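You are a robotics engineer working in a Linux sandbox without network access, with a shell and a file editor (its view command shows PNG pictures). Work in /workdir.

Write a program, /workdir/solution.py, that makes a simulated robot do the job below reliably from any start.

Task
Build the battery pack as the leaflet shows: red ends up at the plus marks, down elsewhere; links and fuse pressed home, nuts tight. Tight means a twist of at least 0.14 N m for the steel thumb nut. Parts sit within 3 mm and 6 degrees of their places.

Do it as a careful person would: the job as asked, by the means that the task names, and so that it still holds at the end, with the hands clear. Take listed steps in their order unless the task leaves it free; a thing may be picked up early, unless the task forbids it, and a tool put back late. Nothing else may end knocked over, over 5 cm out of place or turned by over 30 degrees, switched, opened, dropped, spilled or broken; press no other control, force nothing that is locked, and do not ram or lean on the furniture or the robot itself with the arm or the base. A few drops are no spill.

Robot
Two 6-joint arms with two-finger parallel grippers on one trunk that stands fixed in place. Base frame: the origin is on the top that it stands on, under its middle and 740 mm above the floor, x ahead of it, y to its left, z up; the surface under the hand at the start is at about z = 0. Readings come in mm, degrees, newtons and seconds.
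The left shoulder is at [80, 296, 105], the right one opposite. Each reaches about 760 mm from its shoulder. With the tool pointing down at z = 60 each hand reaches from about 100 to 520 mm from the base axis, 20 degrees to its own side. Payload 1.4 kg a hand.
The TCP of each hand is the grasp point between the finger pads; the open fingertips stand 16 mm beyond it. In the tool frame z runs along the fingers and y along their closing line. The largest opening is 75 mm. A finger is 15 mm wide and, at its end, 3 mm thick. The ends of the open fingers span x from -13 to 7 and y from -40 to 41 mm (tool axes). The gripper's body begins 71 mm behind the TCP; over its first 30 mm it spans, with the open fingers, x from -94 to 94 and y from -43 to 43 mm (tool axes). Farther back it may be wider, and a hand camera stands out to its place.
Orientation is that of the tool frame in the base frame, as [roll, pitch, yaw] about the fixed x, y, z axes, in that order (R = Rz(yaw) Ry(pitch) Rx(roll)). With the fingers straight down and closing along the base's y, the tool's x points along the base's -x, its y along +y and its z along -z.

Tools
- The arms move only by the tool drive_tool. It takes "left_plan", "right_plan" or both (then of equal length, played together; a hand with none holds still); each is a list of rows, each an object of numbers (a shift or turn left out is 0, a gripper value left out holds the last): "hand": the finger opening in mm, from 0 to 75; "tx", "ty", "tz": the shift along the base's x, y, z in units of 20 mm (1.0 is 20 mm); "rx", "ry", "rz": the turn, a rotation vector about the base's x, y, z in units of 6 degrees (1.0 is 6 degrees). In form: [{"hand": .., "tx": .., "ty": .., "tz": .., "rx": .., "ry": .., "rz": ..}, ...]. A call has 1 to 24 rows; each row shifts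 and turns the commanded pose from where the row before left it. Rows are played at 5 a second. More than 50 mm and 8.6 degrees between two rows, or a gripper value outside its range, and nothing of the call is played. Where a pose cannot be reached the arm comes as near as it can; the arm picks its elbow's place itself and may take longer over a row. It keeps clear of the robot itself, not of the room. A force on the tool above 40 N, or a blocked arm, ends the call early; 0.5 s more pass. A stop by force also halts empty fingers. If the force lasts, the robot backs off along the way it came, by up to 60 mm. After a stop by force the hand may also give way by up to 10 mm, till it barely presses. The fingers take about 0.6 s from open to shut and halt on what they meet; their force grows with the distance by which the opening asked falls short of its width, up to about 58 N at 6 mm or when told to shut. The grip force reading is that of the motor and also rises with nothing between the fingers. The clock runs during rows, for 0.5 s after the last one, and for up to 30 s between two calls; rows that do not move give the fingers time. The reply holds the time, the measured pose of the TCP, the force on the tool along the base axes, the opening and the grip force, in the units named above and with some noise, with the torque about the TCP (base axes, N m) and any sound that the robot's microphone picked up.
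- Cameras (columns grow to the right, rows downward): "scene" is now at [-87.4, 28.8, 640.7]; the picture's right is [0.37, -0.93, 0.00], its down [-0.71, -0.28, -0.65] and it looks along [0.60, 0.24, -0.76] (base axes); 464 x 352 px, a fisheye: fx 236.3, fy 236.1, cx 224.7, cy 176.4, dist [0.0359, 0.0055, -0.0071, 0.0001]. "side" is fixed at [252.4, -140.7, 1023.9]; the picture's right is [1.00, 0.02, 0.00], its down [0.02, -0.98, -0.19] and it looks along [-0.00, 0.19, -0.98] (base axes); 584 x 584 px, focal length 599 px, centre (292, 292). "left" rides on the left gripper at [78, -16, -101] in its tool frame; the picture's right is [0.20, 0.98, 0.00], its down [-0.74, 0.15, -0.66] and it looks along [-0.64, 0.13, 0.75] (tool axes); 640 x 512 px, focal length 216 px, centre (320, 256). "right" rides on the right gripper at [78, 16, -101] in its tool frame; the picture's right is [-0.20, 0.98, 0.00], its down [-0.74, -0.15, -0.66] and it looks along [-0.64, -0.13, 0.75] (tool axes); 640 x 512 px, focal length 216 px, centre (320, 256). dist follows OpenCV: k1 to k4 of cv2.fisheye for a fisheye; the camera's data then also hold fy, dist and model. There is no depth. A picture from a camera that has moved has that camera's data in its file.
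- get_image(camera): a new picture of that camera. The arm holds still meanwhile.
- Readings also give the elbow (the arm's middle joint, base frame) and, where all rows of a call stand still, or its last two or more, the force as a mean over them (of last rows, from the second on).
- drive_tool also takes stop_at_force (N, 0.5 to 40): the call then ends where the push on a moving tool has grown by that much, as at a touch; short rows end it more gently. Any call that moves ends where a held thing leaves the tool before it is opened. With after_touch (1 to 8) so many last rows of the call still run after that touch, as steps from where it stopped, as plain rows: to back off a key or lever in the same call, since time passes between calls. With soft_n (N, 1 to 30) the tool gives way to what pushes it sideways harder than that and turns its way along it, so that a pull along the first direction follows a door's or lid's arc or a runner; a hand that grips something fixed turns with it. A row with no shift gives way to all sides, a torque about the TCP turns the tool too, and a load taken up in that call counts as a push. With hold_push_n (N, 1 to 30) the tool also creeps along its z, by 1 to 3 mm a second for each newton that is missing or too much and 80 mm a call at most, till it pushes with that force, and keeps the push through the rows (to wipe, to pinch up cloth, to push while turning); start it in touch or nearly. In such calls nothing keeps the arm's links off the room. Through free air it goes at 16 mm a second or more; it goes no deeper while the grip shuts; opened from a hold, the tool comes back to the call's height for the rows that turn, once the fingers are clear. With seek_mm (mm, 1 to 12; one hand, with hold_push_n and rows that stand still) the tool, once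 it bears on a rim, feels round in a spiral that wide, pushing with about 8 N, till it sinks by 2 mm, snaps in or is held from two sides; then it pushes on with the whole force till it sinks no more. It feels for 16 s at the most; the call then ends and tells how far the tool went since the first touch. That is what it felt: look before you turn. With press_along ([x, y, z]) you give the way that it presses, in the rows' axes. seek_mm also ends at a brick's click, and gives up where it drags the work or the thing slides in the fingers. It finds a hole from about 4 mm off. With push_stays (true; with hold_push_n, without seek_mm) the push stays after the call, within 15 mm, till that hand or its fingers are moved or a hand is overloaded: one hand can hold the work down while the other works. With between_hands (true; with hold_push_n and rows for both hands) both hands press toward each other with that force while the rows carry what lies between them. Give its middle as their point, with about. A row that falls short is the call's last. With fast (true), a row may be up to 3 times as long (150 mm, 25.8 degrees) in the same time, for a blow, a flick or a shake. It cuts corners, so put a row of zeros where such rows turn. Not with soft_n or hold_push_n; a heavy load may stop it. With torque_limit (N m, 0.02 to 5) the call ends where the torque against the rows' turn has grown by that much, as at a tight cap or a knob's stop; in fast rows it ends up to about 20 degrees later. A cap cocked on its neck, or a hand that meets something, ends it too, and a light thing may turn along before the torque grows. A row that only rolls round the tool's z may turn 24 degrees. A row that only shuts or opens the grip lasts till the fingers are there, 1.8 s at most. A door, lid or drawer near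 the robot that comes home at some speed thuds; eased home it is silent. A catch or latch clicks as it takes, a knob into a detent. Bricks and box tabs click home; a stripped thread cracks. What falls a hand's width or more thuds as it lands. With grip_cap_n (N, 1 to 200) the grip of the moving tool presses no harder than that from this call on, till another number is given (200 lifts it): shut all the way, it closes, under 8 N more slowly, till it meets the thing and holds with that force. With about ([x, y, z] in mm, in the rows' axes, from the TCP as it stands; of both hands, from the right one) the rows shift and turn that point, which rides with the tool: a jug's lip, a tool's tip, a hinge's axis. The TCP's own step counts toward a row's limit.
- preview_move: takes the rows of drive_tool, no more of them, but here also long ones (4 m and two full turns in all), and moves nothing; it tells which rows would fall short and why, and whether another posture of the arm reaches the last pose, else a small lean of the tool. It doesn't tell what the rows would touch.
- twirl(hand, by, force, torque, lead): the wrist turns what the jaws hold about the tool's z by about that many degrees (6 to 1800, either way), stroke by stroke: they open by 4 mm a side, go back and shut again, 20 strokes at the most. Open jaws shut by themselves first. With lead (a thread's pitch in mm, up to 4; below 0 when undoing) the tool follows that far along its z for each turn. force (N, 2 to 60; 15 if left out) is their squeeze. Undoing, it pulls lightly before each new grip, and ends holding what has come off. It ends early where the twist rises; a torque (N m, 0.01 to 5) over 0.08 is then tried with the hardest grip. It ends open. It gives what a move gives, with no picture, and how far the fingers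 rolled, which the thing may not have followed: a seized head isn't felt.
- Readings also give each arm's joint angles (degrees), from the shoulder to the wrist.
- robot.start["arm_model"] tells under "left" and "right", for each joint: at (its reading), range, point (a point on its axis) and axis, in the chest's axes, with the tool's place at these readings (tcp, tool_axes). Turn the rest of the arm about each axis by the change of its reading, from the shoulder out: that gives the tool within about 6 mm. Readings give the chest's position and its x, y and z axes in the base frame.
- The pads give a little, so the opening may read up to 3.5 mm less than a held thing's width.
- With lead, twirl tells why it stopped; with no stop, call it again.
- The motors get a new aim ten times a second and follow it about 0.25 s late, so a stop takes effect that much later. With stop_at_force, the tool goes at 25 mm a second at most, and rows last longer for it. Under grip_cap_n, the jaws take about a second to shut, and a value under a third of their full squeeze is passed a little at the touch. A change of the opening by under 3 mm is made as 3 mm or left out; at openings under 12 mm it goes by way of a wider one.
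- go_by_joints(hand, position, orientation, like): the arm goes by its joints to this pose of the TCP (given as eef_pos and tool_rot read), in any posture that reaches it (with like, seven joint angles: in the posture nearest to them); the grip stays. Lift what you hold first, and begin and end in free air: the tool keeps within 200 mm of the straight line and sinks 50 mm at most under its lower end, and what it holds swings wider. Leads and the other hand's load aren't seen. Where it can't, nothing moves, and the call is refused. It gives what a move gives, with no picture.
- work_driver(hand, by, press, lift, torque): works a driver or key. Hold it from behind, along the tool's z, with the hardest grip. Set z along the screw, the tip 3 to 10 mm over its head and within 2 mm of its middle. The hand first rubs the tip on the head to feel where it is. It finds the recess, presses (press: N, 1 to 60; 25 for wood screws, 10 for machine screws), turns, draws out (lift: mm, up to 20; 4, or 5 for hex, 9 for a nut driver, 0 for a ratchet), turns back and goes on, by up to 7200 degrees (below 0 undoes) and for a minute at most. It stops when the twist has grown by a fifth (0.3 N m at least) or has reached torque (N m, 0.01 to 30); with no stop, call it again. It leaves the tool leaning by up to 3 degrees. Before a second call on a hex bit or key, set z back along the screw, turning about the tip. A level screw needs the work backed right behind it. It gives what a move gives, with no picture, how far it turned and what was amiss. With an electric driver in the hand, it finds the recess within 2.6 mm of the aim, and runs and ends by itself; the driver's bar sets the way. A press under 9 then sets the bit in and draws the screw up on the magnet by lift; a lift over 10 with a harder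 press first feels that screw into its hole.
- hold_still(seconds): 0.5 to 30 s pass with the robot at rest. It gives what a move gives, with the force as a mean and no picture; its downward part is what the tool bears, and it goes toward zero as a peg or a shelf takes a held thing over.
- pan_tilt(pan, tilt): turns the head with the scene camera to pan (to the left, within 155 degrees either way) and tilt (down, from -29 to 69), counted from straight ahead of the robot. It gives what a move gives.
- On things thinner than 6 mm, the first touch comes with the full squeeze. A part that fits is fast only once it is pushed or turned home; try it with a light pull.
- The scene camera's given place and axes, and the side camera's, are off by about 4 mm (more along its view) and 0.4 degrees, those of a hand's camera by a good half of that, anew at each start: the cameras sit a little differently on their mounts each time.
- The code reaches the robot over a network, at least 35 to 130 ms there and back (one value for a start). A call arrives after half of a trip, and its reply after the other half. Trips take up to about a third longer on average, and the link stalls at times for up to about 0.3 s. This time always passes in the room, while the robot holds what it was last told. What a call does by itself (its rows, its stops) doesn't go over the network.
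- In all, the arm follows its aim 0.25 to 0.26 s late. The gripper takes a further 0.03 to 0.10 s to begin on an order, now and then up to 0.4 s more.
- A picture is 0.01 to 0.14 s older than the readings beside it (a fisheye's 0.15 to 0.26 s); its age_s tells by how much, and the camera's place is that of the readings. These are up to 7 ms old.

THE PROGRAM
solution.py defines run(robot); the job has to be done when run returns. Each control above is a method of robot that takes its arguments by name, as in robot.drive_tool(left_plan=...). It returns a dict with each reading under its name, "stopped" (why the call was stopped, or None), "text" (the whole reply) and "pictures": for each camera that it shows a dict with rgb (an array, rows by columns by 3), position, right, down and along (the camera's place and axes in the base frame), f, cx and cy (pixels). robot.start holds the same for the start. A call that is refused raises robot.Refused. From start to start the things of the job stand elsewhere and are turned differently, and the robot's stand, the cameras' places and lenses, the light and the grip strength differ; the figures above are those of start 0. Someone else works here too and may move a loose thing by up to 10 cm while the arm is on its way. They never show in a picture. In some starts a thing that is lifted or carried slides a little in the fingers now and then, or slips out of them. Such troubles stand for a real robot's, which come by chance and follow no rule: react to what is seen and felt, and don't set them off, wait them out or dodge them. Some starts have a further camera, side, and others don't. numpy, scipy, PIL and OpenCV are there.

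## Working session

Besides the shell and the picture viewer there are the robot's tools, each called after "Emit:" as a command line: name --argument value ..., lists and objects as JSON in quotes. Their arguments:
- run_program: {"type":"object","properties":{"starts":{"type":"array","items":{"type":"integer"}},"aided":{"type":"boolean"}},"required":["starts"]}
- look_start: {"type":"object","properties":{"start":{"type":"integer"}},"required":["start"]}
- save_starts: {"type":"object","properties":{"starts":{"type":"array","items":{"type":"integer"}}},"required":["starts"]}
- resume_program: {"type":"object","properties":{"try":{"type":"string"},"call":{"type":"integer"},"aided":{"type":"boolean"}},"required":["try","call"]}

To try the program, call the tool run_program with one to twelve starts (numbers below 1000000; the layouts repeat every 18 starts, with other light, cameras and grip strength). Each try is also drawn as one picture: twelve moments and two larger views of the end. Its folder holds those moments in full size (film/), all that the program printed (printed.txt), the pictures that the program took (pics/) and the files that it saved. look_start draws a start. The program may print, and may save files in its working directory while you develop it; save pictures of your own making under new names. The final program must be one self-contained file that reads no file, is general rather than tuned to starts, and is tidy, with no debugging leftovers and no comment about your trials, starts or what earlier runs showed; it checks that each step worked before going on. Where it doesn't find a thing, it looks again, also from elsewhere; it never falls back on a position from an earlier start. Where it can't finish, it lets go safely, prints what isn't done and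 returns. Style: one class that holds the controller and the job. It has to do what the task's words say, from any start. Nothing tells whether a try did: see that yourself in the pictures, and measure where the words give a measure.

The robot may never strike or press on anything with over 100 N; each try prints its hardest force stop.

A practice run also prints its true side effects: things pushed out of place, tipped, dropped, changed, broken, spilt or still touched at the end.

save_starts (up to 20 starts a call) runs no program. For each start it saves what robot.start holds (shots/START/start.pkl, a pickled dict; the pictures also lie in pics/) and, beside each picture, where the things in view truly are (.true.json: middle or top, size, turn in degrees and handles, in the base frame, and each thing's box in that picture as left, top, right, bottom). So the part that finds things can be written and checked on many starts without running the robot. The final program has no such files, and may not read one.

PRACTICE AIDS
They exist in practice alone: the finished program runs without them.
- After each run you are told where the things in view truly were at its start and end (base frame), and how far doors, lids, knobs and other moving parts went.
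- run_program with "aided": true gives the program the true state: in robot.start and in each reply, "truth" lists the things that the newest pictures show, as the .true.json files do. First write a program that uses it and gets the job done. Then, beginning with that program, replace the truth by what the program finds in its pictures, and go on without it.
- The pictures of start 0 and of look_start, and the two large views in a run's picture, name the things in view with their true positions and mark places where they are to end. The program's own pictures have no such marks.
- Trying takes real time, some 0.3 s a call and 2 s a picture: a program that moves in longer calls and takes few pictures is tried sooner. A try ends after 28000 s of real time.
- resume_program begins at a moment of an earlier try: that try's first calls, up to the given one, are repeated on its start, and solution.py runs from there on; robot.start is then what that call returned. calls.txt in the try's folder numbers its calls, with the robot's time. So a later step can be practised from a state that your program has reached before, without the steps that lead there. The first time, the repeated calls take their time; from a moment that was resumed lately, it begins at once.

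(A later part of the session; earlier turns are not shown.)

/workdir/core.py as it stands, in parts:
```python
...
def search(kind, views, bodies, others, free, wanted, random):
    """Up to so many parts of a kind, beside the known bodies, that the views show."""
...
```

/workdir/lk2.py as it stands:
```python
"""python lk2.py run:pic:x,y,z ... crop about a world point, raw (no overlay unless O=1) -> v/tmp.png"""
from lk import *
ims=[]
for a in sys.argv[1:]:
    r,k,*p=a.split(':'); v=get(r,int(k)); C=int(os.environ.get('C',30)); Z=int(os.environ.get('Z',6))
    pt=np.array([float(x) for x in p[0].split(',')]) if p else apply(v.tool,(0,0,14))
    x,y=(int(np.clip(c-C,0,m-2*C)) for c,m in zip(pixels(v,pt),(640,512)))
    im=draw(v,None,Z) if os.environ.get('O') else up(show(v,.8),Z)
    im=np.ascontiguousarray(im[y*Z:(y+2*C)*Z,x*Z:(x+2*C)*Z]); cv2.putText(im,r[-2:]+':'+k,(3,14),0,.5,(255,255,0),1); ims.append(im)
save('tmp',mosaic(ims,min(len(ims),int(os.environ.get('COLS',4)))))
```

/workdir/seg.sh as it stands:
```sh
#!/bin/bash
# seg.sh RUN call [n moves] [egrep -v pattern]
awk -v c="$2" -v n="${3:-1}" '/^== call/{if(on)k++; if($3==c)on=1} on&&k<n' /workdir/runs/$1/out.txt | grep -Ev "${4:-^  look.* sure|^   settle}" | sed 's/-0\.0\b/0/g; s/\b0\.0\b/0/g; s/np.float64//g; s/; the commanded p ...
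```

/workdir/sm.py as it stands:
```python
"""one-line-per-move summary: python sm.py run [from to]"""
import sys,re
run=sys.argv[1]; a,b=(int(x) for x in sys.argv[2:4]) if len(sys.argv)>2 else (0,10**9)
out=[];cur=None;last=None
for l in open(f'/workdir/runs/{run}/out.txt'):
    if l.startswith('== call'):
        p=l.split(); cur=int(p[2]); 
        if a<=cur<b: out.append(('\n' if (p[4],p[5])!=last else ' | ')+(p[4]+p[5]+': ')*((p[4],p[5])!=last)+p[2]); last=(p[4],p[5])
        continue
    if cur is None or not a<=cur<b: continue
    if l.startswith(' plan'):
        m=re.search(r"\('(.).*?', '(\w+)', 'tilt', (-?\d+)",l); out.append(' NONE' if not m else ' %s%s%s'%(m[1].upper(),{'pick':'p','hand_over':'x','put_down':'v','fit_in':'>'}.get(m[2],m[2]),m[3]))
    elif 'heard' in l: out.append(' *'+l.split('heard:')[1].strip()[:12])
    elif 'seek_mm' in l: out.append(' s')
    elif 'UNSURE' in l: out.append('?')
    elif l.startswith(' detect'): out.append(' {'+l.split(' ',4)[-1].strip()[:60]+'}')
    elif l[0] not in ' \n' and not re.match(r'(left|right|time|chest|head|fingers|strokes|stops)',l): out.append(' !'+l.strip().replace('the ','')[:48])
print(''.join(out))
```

```bash
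cd /workdir && python sm.py 025_start60 0 600; ./seg.sh 025_start60 150 1 "^  look.* sure"; ./seg.sh 025_start60 223 | head -4;  ./seg.sh 025_start60 264 | tail -3
```

```text
cell4: 51 Rp20 | 73 R>20
cell3: 94 Lp20 | 114 L>20
cell2: 131 Lp20 | 150 L>20???????? !Trying anew: cell does not sit in its place. {4s ce[18 1 36]0.71t} | 223 Lp20 | 239 Lx-52 | 264 R>-10
cell1: 292 Lp20 | 310 L>20
cell4: 350 Lp0 | 365 Lx36 | 385 R>10
cell3: 422 Lp0 | 439 Lx62 | 463 R>20
cell2: 494 Lp-10 | 515 Lx75 | 541 R>35
cell1: 567 Rp30?? | 585 Rx-45
== call 150 t=235 cell 2 cpu 50
plan 0.2s ('left', 'fit_in', 'tilt', 20, '[17.5 14.5 75.6]', 'cost 0.8', False)
load e0.39/73 o0.19 BAD slip [0 0 0 0 0 0] w16.9 at [15.0 12.4 91.6] z [0.2 0.3] yaw -45.4 ERR [1.2 -0.4 20.1]
drive 155 {'soft_n': 1} None 1.2s went [-0.1 0.1 -0.2] F [0.8 -0.9 15.4] w16.9 g51
settle 3 [-2.7 -1.3 62.1] -> [6.2 -5.7 5.1] 2.6deg
load e0.40/72 o0.26 FAR BAD slip [0 0 0 0 0 0] w16.9 at [28.3 5.8 37.1] z [-2.2 2.3] yaw -44.9 ERR [6.0 -4.9 19.6]
drive 158 {'soft_n': 1} None 1.2s went [-0.1 0 -0.1] F [-0.6 1.3 19.4] w16.9 g51
settle 2 [8.1 -5.8 7.5] -> [5.8 -6.0 6.0] 2.3deg
load e0.44/70 o0.27 FAR BAD slip [0 0 0 0 0 0] w16.9 at [27.9 6.1 37.0] z [-2.2 1.7] yaw -45.0 ERR [5.7 -4.0 19.5]
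settle 6 [7.7 -6.2 7.4] -> [-0.7 0.6 0.1] 0.2deg
look 52 l UNSURE 0.89/487 [4.2 -1.4 2.4 0 1.1 0.2] tcp [13.6 16.3 84.4]
load e0.17/40 o0.07 BAD slip [0 0 0 0 0 0] w16.9 at [13.2 16.9 25.9] z [0.8 -1.0] yaw -45.2 ERR [-4.3 2.3 8.4]
drive 171 {'soft_n': 1} None 1.3s went [-0.1 0 0] F [-1.4 1.5 24.7] w16.9 g51
settle 5 [-3.9 1.8 -3.6] -> [-2.6 1.7 -1.8] 1.0deg
look 53 l UNSURE 0.90/452 [0 -0.2 0 -0.1 0 0.1] tcp [14.7 16.1 86.1]
load e0.24/45 o0.11 BAD slip [0 0 0 0 0 0] w16.9 at [14.5 16.4 27.7] z [0.7 -0.8] yaw -44.9 ERR [-3.1 1.9 10.2]
look 54 l UNSURE 0.90/492 [0.2 0 0.3 -0.1 0.1 0.1] tcp [15.6 16.6 83.3]
load e0.17/41 o0.07 BAD slip [0 0 0 0 0 0] w16.9 at [15.7 16.5 24.9] z [0.4 -0.3] yaw -44.8 ERR [-2.1 2.3 7.4]
look 55 l UNSURE 0.90/486 [0 -0.2 0.1 0 0 0.1] tcp [16.4 16.0 82.0]
load e0.18/39 o0.07 BAD slip [0 0 0 0 0 0] w16.9 at [16.8 15.5 23.5] z [0.1 0] yaw -44.8 ERR [-1.2 1.5 6.0]
drive 177 {'hold_push_n': 12} None 3.2s went [0.5 -1.0 9.3] F [-1.9 1.7 13.3] w16.9 g51
drive 178 {'soft_n': 1} None 1.3s went [0 0 0] F [-1.1 1.6 13.9] w16.9 g51
load e0.39/65 o0.23 BAD slip [0 0 0 0 0 0] w16.9 at [19.2 12.9 35.0] z [-0.1 0.1] yaw -44.8 ERR [1.1 -1.1 17.5]
drive 180 {'hold_push_n': 20} None 3.1s went [0.5 0.5 -0.4] F [0.4 -0.8 20.7] w16.9 g51
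drive 181 {'soft_n': 1} None 1.2s went [0 0 0] F [0.3 -1.3 19.6] w16.9 g52
load e0.37/63 o0.23 BAD slip [0 0 0 0 0 0] w16.9 at [19.3 12.8 35.0] z [-0.3 0.3] yaw -44.8 ERR [1.1 -1.1 17.5]
drive 183 {'hold_push_n': 28} None 3.3s went [-0.9 0.3 -6.3] F [-1.3 0.9 25.5] w16.9 g51
drive 184 {'soft_n': 1} None 1.2s went [0 0 -0.1] F [-0.3 0.3 26.6] w16.9 g51
look 58 l UNSURE 0.91/497 [3.0 0.7 1.9 -0.1 0.8 0] tcp [16.7 15.9 84.2]
load e0.24/42 o0.12 BAD slip [0 0 0 0 0 0] w16.9 at [16.8 15.7 25.8] z [0.4 -0.3] yaw -44.8 ERR [-1.0 1.5 8.3]
load e0.21/69 o0.17 BAD slip [0 0 0 0 0 0] w16.9 at [16.1 15.1 89.0] z [0.5 -0.4] yaw -45.0 ERR [-4.6 4.9 17.5]
load2 e0.18/122 o0.22 BAD slip [0 0 0 0 0 0] w16.9 at [16.5 14.8 89.0] z [0.5 -0.2] yaw -45.0 ERR [-4.2 4.7 17.5]
drive 195 {'soft_n': 1} None 1.3s went [8.1 -8.3 0.1] F [-0.2 -1.0 14.3] w16.9 g52
settle 3 [-1.1 0.6 59.4] -> [23.9 -26.3 8.3] 8.5deg
load e0.12/76 o0.20 BAD slip [0 0 0 0 0 0] w16.9 at [51.0 -21.7 42.2] z [-6.6 6.9] yaw -45.3 ERR [11.2 -11.8 14.2]
drive 198 {'soft_n': 1} None 1.2s went [-0.1 0.1 -0.1] F [4.9 -5.3 23.3] w16.9 g51
settle 2 [26.2 -28.7 11.8] -> [21.3 -23.3 7.0] 7.7deg
look 63 l UNSURE 0.81/415 [4.7 -0.6 1.2 0 1.1 0.1] tcp [35.8 -6.7 91.7]
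load e0.07/75 o0.21 BAD slip [0 0 0 0 0 0] w16.9 at [40.8 -12.2 33.7] z [-4.5 4.9] yaw -45.3 ERR [7.3 -8.4 6.0]
drive 202 {'soft_n': 1} None 1.3s went [-0.1 0 0.1] F [9.9 -9.7 19.6] w16.9 g51
settle 3 [18.2 -21.2 3.8] -> [9.7 -11.1 -3.8] 3.5deg
look 64 l UNSURE 0.85/425 [0.1 0.1 0.3 -0.1 0.1 0] tcp [27.2 3.4 83.9]
load e0.15/58 o0.23 BAD slip [0 0 0 0 0 0] w16.9 at [30.1 0.5 25.6] z [-2.4 2.4] yaw -45.0 ERR [4.8 -6.1 3.0]
drive 205 {'soft_n': 1} None 1.2s went [-0.8 0.6 -0.1] F [3.1 -3.3 19.0] w17.1 g51
settle 2 [9.7 -11.1 -4.1] -> [-36.9 37.4 -9.8] 12.5deg
look 65 l UNSURE 0.91/474 [0.2 -0.1 0.2 -0.1 0 0] tcp [-19.5 51.9 77.9]
load e0.02/42 o0.18 BAD slip [0 0 0 0 0 0] w17.1 at [-28.1 60.4 20.7] z [8.8 -8.7] yaw -44.8 ERR [4.0 7.4 1.4]
load e0.14/43 o0.25 FAR BAD slip [0 0 0 0 0 0] w17.1 at [-24.3 57.2 24.1] z [8.6 -8.5] yaw -44.7 ERR [8.6 3.4 3.8]
load e0.18/27 o0.13 FAR BAD slip [0 0 0 0 0 0] w17.1 at [-11.6 43.8 16.1] z [5.6 -5.7] yaw -45.1 ERR [19.5 -8.4 -4.7]
drive 211 {'hold_push_n': 12} None 3.3s went [0.3 -0.2 0.3] F [-6.0 4.4 17.5] w17.1 g51
drive 212 {'soft_n': 1} None 1.2s went [0 0.3 0] F [-6.3 3.8 17.2] w17.1 g51
load e0.22/25 o0.09 FAR BAD slip [0 0 0 0 0 0] w17.1 at [-11.5 43.8 15.8] z [5.5 -5.5] yaw -45.2 ERR [18.6 -7.4 -5.0]
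drive 214 {} 24.0 2.3s went [26.8 -26.6 -1.9] F [-0.9 -0.9 1.6] w24.1 g0
standing False cell e0.06/94 o0.07 BAD [0 0 0] 0.1deg 
Trying anew: the cell does not sit in its place.
detect 3 views 4s ce[18 1 36]0.71t
== call 223 t=338 cell 2 cpu 70
plan 0.3s ('left', 'pick', 'tilt', 20, '[12.8 12.5 45.1]', 'cost 5.0', 'w18')
sight cell OK e0.91/82 o0.67 moved [0.2 -0.2 0] 0.9deg ERR [-0.2 -0.1 0.3]
sight cell OK e0.85/77 o0.70 moved [-0.1 0 0] 0.2deg ERR [-0.3 0 0.3]
load e0.87/37 o0.54 slip [0 0 0 0 0 0] w17.0 at [19.4 -42.9 16.8] z [-1.0 0.6] yaw 150.1 ERR [0.8 -0.5 -0.7]
drive 290 {} 24.0 1.4s went [-1.1 0.2 -0.9] F [1.3 1.2 1.4] w24.0 g0
standing True cell e0.91/88 o0.77 [0 0 0] 0.3deg ERR [0 0 -0.3]
```

```bash
cd /workdir && ./seg.sh 025_start60 131 1 "settle" | tail -5; for k in 54 56 57 58 59 60 61 62 63 64 65 66; do echo -n "$k: load $(grep -c '^   load' runs/025_start$k/out.txt) BAD $(grep '^   load' runs/025_start$k/out.txt | grep -c BAD) FAR $(grep '^   load' runs/025_start$k/out.txt | grep -v BAD| grep -c FAR); "; done; echo; cat > errs.py <<'E'
"""load estimates with big ERR or BAD: python errs.py 025"""
import sys,re,glob
for f in sorted(glob.glob(f'/workdir/runs/{sys.argv[1]}_start*/out.txt')):
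    out={};pic=None
    for l in open(f):
        if l.startswith('== call'): cur=l.split()[4]+l.split()[2]
        if l.startswith('  look'): pic=l.split()[1]
        if l.startswith('   load'):
            m=re.search(r'ERR \[(.*?)\]',l); e=sum(float(x)**2 for x in m[1].split())**.5 if m else 0
            if e>3 or 'BAD' in l: out.setdefault(cur,[]).append('%s:%.0f%s'%(pic,e,'B'*('BAD' in l)))
    print(f.split('/')[-2][-2:],'; '.join(k+' '+','.join(v[:3])+'+'*(len(v)>3) for k,v in out.items()))
E
python errs.py 025; C=70 Z=3 O=1 python lk2.py 025_start60:47 025_start60:48 025_start60:49
```

```text
drive 147 {} 0 1.0s went [1.0 0 -0.1] F [-3.1 0.7 0] w17.2 g51
look 47 l sure 0.91/250 [-0.1 -0.8 0 -0.1 0.1 0.2] tcp [99.4 164.1 68.6]
load e0.77/73 o0.80 slip [0 0 0 0 -0.1 0] w17.2 at [100.1 163.8 10.2] z [-0.1 0] yaw -30.2 ERR [0 -0.2 -0.3]
look 48 l sure 0.90/256 [0.4 0.3 0.2 0 0 0] tcp [98.7 164.3 98.3]
load e0.34/71 o0.20 BAD slip [0 0 0 0 0 0] w16.9 at [99.4 164.0 39.9] z [-0.1 0] yaw -30.2 ERR [1.3 -1.0 20.4]
54: load 209 BAD 4 FAR 11; 56: load 190 BAD 10 FAR 7; 57: load 220 BAD 10 FAR 11; 58: load 184 BAD 5 FAR 9; 59: load 175 BAD 7 FAR 9; 60: load 220 BAD 30 FAR 6; 61: load 198 BAD 2 FAR 2; 62: load 216 BAD 14 FAR 17; 63: load 169 BAD 12 FAR 4; 64: load 176 BAD 6 FAR 8; 65: load 180 BAD 5 FAR 8; 66: load 192 BAD 7 FAR 7; 
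54 link707 221:8,222:8; link726 223:8,225:8,226:8; link742 231:8,232:8; link760 233:8,237:8; link778 238:8,239:8,240:7+; spacer1022 312:1B,313:0B; spacer1054 318:3B; spacer1068 328:0B
56 cell235 76:1B; cell340 107:1B; cell360 117:1B; cell398 124:1B; cell422 136:0B,137:1B; spacer800 245:1B,246:1B; spacer911 279:1B; fuse1337 365:0B
57 link738 225:2B; link815 250:3,252:7,253:7; spacer969 292:1B,293:1B,294:1B+; spacer1000 300:1B; spacer1011 307:0B,308:0B; board1035 313:2B; board1049 315:1B
58 cell386 126:1B; cell420 133:0B; cell446 141:2B,142:1B; spacer827 266:1B
59 cell217 75:1B; holder519 167:1B; spacer794 256:2B; spacer810 264:1B,265:1B; nut878 285:0B; fuse1284 360:0B
60 cell131 48:20B; cell150 49:20B,50:21B,51:21B+; cell567 163:0B; cell585 164:1B; cell607 170:1B,171:2B,172:1B+; spacer996 285:1B,286:1B; fuse1472 376:0B; fuse1494 378:0B
61 cell391 125:1B; spacer799 253:1B
62 cell371 134:1B; cell389 143:3; cell474 156:1B,157:1B,158:1B+; cell563 182:6,183:6; spacer1037 335:2B
63 cell301 102:1B; cell366 116:1B,117:1B,118:1B; cell423 131:0B,132:1B,133:0B+; spacer807 241:3B,242:3B
64 cell369 112:0B; cell433 130:1B; spacer780 241:1B,242:1B,243:1B; spacer817 255:1B
65 cell331 102:1B; cell437 126:1B,127:1B,128:0B+
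66 cell448 139:0B,140:1B; link658 204:3; spacer766 232:1B; spacer783 240:1B; nut1063 307:0B; fuse1217 338:0B; fuse1277 368:0B
```

View /workdir/v/tmp.png

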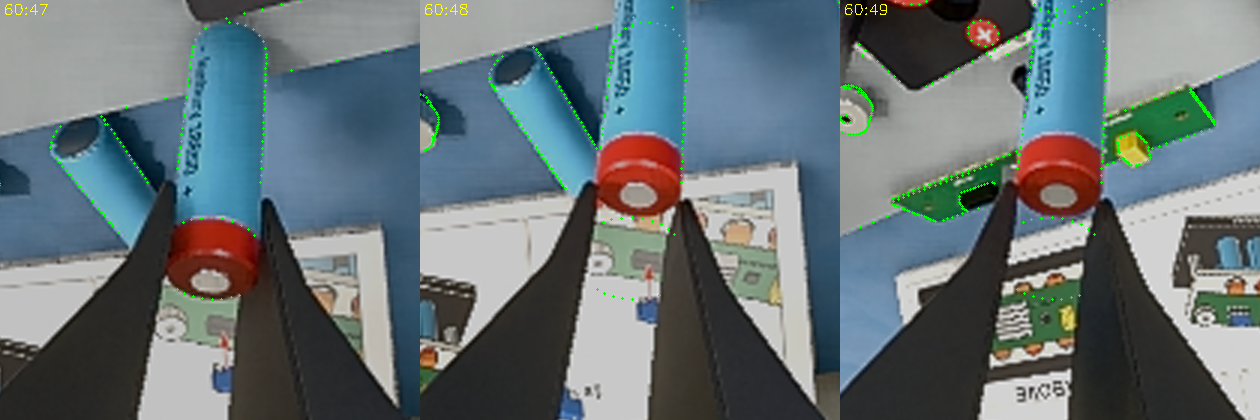

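```bash
cd /workdir && C=60 Z=3 O=1 python lk2.py 025_start56:76 025_start56:136 025_start60:170 025_start62:156 025_start63:116 025_start65:126 025_start57:292 025_start63:241 025_start56:365 025_start62:182 025_start54:221 025_start54:238
```

```text
(no output)
```

View /workdir/v/tmp.png

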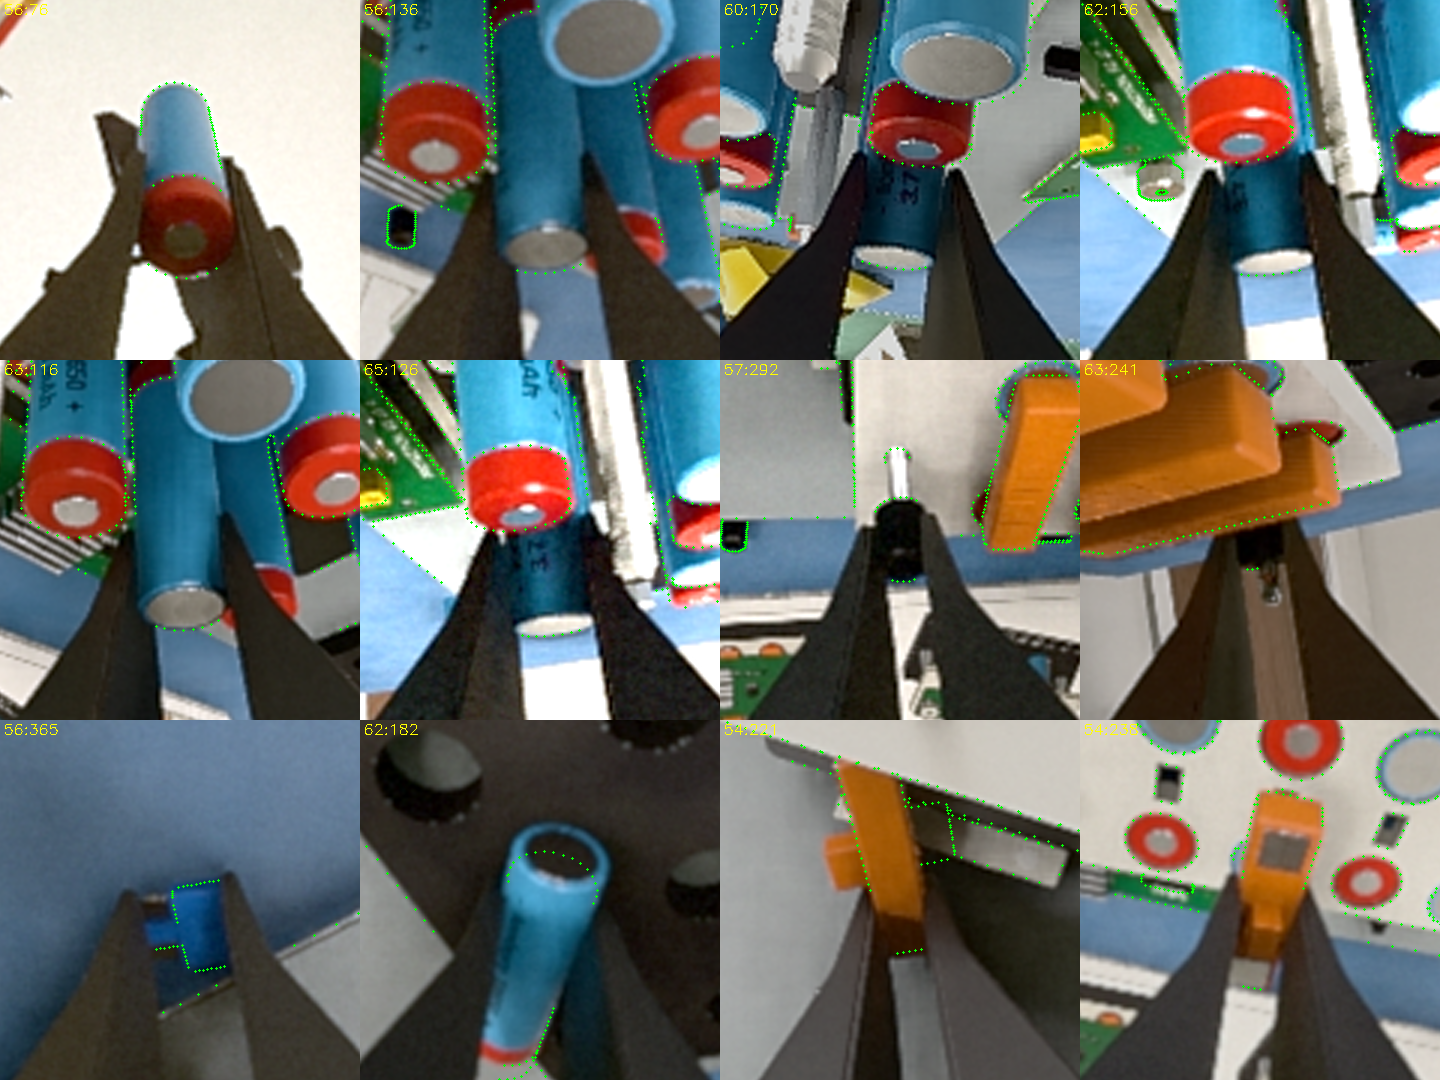

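```bash
cd /workdir && sed -n 5,24p src/c_vision.py; grep -n "^PAINT" -A9 src/b_model.py
```

```text
GAMMA = 2.2
VIVID = [CODE[name] for name in ("red", "cell", "orange", "green", "yellow", "fuse")]


def colour_table():
    """The paint that each colour stands for, in steps of 4; -1 where it stands for none."""
    colours = np.stack(np.meshgrid(*[np.arange(2, 256, 4, dtype=np.float32) / 255] * 3, indexing="ij"), -1)
    hue, purity, value = cv2.cvtColor(colours.reshape(-1, 1, 3), cv2.COLOR_RGB2HSV).reshape(-1, 3).T

    def tint(low, high, least_purity, least_value):
        return ((hue - low) % 360 < high - low) & (purity > least_purity) & (value > least_value)

    rules = {"black": (value < 0.19) & (purity * value < 0.03 + 0.2 * value) | (value < 0.15) & (hue > 175), "red": tint(-15, 14, 0.35, 0.24),
             "orange": tint(14, 37, 0.42, 0.26), "yellow": tint(37, 70, 0.5, 0.25), "green": tint(110, 175, 0.4, 0.12),
             "fuse": tint(209, 240, 0.69, 0.4) | tint(214, 240, 0.45, 0.58) | tint(215, 245, 0.72, 0.12), "cell": tint(185, 203.5, 0.56, 0.24),
             "mat": tint(180, 240, 0.27, 0), "white": (purity < 0.27) & (value > 0.71), "plate": purity < 0.27}
    return np.select(list(rules.values()), [CODE[name] for name in rules], -1).astype(np.int8).reshape(64, 64, 64)


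COLOUR_TABLE = colour_table()
5:PAINT = {"mat": (62, 95, 128), "plate": (125, 128, 126), "black": (24, 23, 22), "pit": (10, 9, 9),
6-         "shade": (52, 54, 50), "white": (222, 218, 204), "mark": (205, 200, 200), "rail": (180, 174, 165),
7-         "red": (185, 38, 30), "cell": (45, 128, 168), "orange": (205, 98, 24), "green": (10, 90, 42),
8-         "yellow": (195, 165, 20), "fuse": (22, 88, 195), "steel": (170, 166, 155), "fins": (85, 82, 84),
9-         "hand": (30, 29, 28), "paper": (205, 198, 185)}
10-PALETTE = np.array(list(PAINT.values()), float)
11-CODE = {name: k for k, name in enumerate(PAINT)}
12-
13-
14-def box(x, y, z, paint, corner=0.0, edges=True):
```

```bash
cd /workdir
W=330 ./seg.sh 025_start66 632 1 | head -4;  W=330 ./seg.sh 025_start56 680 2 "sight|look" | head -9; W=330 ./seg.sh 025_start58 311 1 | sed -n 3p; grep -n "def joint_room" -B14 -A14 src/a_geom.py src/b2_things.py | cut -d- -f3- | head -50; grep -n "^JOINT\|^LOW\|^HIGH\|^LIMIT" src/a_geom.py
```

```text
== call 632 t=834 link 2 cpu 110
plan 0.9s ('right', 'hand_over', 'tilt', -49, '[-90.1 -80.3 115.0]', 'cost 4.5', 'w13')
[633 drive_tool] right hand out of reach, approached as far as the arm can: row 11 (row 11: the arm would meet the robot's body; short by 2.0 mm and 4.0 degrees)
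[634 drive_tool] right hand out of reach, approached as far as the arm can: row 1 (row 1: the arm would meet the robot's body; short by 1.0 mm and 3.0 degrees)
== call 680 t=895 link 1 cpu 128
plan 3.1s ('left', 'pick', 'tilt', 38, '[-225.6 -97.1 18.1]', 'cost 6.1', 'w48 awkward')
[682 drive_tool] left hand out of reach, approached as far as the arm can: row 11 (row 11: the arm would meet the robot's body; short by 6.0 mm and 3.0 degrees)
[684 drive_tool] left hand out of reach, approached as far as the arm can: row 1 (row 1: the arm would meet the robot's body; short by 9.0 mm and 4.0 degrees)
settle 1 [7.1 3.2 2.2] -> [7.2 2.9 2.1] 4.0deg
[685 drive_tool] left hand out of reach, approached as far as the arm can: row 1 (row 1: the arm would meet the robot's body; short by 7.0 mm and 1.0 degrees)
settle 1 [7.2 2.9 20.1] -> [7.2 2.9 20.1] 4.0deg
Trying anew: the way to the link is blocked.
== call 686 t=909 link 1 cpu 131
[312 drive_tool] left hand out of reach, approached as far as the arm can: row 11 (row 11: the arm would meet the robot's body; short by 5.0 mm and 4.0 degrees)
def own_gap(q, width):
    """Clearance of a hand, at postures (n, 6), from its own upper arm, shoulder and foot."""
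    tool, centres, _ = chain("right", q)
    side = np.vstack([np.linspace((6, width / 2 + 1.5, 17, 0), (-8, width / 2 + 8.5, -65, 20), 4), (-77, 45, -62, 21)])
    balls = np.vstack([(84, 18, -108, 16), side, side * (1, -1, 1, 1)])
    points, (foot, shoulder, elbow), gaps = apply(tool, balls[:, :3]), (centres[:, k, None] for k in range(3)), []
    for start, end, radius in ((shoulder, elbow, 40), (shoulder, shoulder + 3 * UP, 49),
                               (foot + (11, -76, -64), foot + (11, 76, -64), 34.5)):
        line = end - start
        share = np.clip(((points - start) * line).sum(2) / (line ** 2).sum(2), 0, 1)
        gaps.append(np.linalg.norm(points - start - share[..., None] * line, axis=2) - balls[:, 3] - radius)
    return np.min(gaps, axis=(0, 2))


src/a_geom.py:211:def joint_room(q, width=15.0):
    """Degrees that are left to the nearest joint limit, or about as many till the hand meets its own arm."""
    room = np.array(np.minimum(q - JOINT_LOW, JOINT_HIGH - q).min(-1))
    folded = (room > -9) & (q[..., 2] > 100)
    room[folded] = np.minimum(room[folded], own_gap(q[folded], width) / 1.5)
    return room


# How the true arm departs from its readings. Each joint has an offset, a scale error and a sag
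# under the hand's weight; the foot is shifted and tilted; the tool sits a little askew.
FLAW_SPREAD = np.array([3.0] * 6 + [0.7] * 6 + [0.3, 0.3, 0.3, 0.5, 0.5, 0.3]
                       + [7, 7, 5, 1.3, 1.3, 0.3] + [1.5, 1.5, 1.5, 0.3, 0.3, 0.3])


def flaw_terms(hand, q):
142:JOINT_LOW = np.array([-110.0, -85, 28, -87, 14, -116])
143:JOINT_HIGH = np.array([110.0, 112, 168, 87, 166, 116])
144:JOINT_MIDDLE = np.array([20.0, 30, 80, 50, 90, 0])
```

```bash
cd /workdir && grep -n "^STAND" -A4 src/b2_things.py; grep -n "^ARM_RADII" -B1 -A22 src/*.py | cut -d- -f3- | cut -c1-150; cat devlog.py | sed -n 1,20p | cut -c1-220; grep -h "out of reach" runs/02[0-5]_start*/out.txt | grep -o "row [0-9]*: [^;]*" | cut -d: -f2 | sort | uniq -c; ls runs/025_start66
```

```text
38:STAND = shape([rod(0, 0, 52, (0, 30), "hand", False), rod(0, 0, 34, (30, 700), "hand", False)]
39-              + [box((24, 96), (y - 105, y + 105), (0, 22), "hand", edges=False) for y in (-300, 300)]
40-              + [rod(60, y, 42, (22, 90), "hand", False) for y in (-300, 300)])
41-
42-SHAPES = {

src/b2_things.py:109:ARM_RADII = np.array([42.0] * 6 + [50] + [40] * 5 + [44, 40, 38, 42, 38, 40, 38])


def arm_balls(centres, lines):
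    """Centres of balls along the links of an arm; see ARM_RADII. The forearm and the wrist are cranked."""
    shoulder, elbow, knuckle, wrist = (centres[..., k, None, :] for k in (1, 2, 3, 4))
    shares, hinge = np.arange(6)[:, None] / 6, lines[..., 2, None, :]
    crank, outward = np.cross(unit(knuckle - elbow), hinge), np.cross(unit(wrist - knuckle), hinge)
    forearm = elbow + shares * (knuckle - elbow) + np.array([0, 44, 38, 28, 18, 9])[:, None] * crank
    return np.concatenate([shoulder + shares * (elbow - shoulder), forearm, knuckle, (knuckle + wrist) / 2, wrist,
                           wrist + 56 * outward, wrist + 76 * outward, (knuckle + wrist) / 2 + 48 * outward,
                           knuckle + 22 * outward], -2)
import pickle,time,sys,os,contextlib,traceback
import numpy as np
class Tap:
    """wraps robot: counts calls, logs replies"""
    def __init__(s,robot): s._r=robot; s.start=robot.start; s.Refused=robot.Refused; s.n=0; s.t=0; s.npic=0; s.real=0
    def __getattr__(s,name):
        f=getattr(s._r,name)
        def call(**k):
            t=time.time(); r=f(**k); s.n+=1; s.real+=time.time()-t; s.t=r.get('time',s.t); s.npic+=name=='get_image'; s.last=r
            for line in r.get('text','').split('\n'):
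                if (name!='get_image' or 'heard' in line) and line.strip() and not line.strip().startswith(('time','left_','right_','chest','head','left joints allow','right joints allow','stops so far')): print('   [%d 
            return r
        return call
def pack(v):
    import copy
    v=copy.copy(v); v.image=v.image.astype(np.uint8); return v
def logged(fn):
    def run(robot):
        with open('out.txt','w',buffering=1) as f, contextlib.redirect_stdout(f):
            np.set_printoptions(suppress=True,precision=2,linewidth=200); tap=Tap(robot)
     53  joint 4 at its end (1 is at the shoulder)
      3  the arm would meet the other arm
    570  the arm would meet the robot's body
calls.txt
ck
film
film.png
looks.pkl
out.txt
pics
printed.txt
solution.py
```

View /workdir/runs/025_start66/film.png

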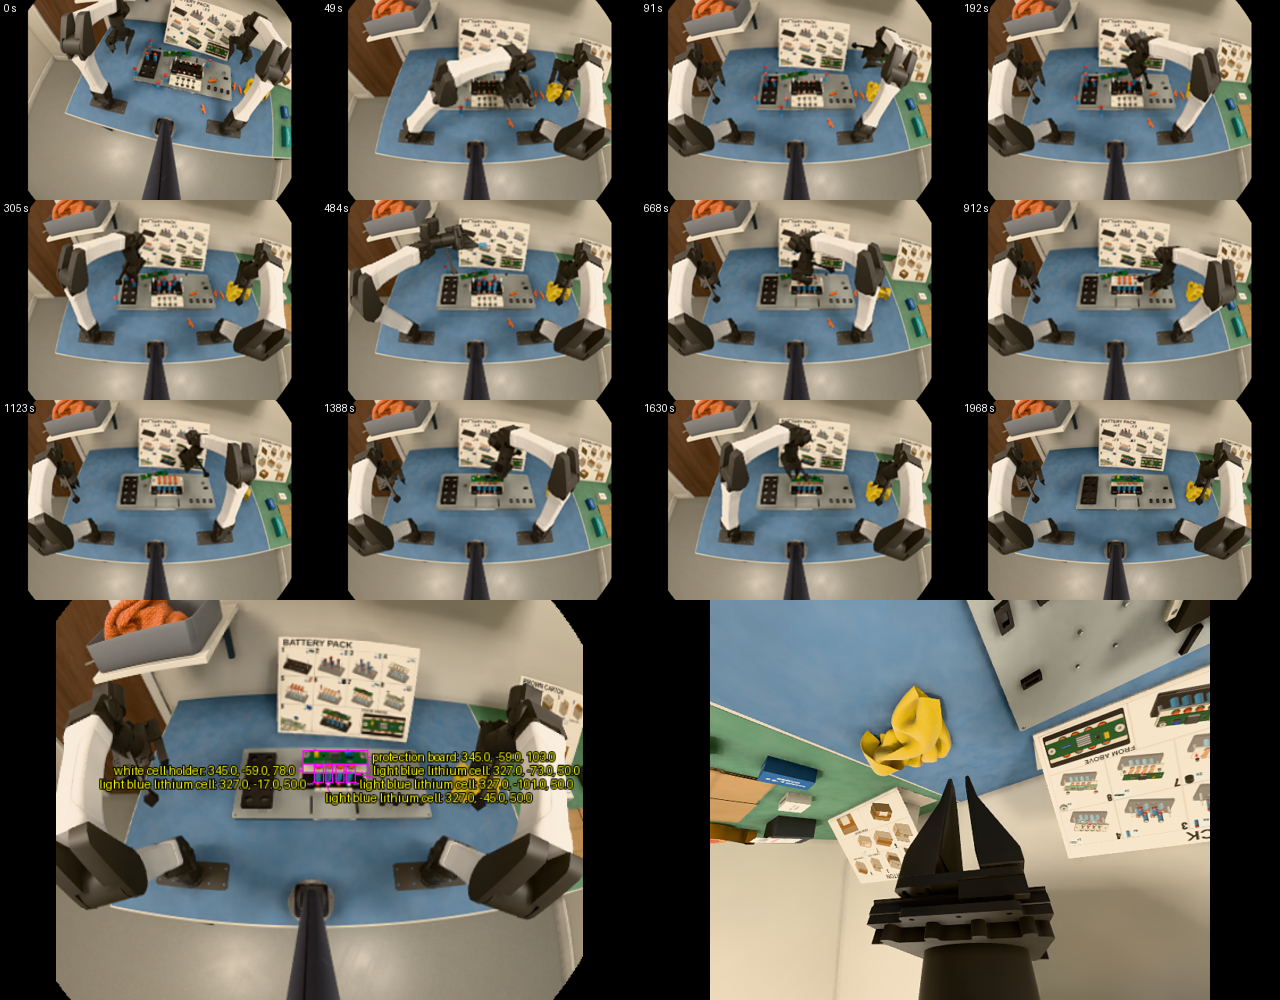

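```bash
cd /workdir && ls && wc -l src/*.py
```

```text
G.pkl
__pycache__
both.sh
build.py
ck.py
core.py
dev.py
devjob.py
devlog.py
dry.py
ed.py
errs.py
ex.py
fi.py
kin.py
lg.sh
lk.py
lk2.py
mix.json
old
pics
reg.pkl
resume.txt
runs
seg.sh
shots
sm.py
solution.py
src
start0
t10.py
t11.py
t12.py
t13.py
t14.py
t15.py
t16.py
t17.py
t18.py
t19.py
t20.py
t21.py
t22.py
t23.py
t24.py
t25.py
t26.py
t27.py
t28.py
t29.py
t30.py
t31.py
t32.py
t33.py
t34.py
t35.py
t36.py
t37.py
t38.py
t8.py
t9.py
tails
util.py
v
   271 src/a_geom.py
   120 src/b2_things.py
   147 src/b_model.py
   385 src/c2_find.py
   342 src/c_vision.py
   168 src/d_grips.py
   241 src/e1_motion.py
   161 src/e2_look.py
   202 src/e3_plan.py
   307 src/e4_handle.py
    93 src/e5_job.py
  2437 total
```

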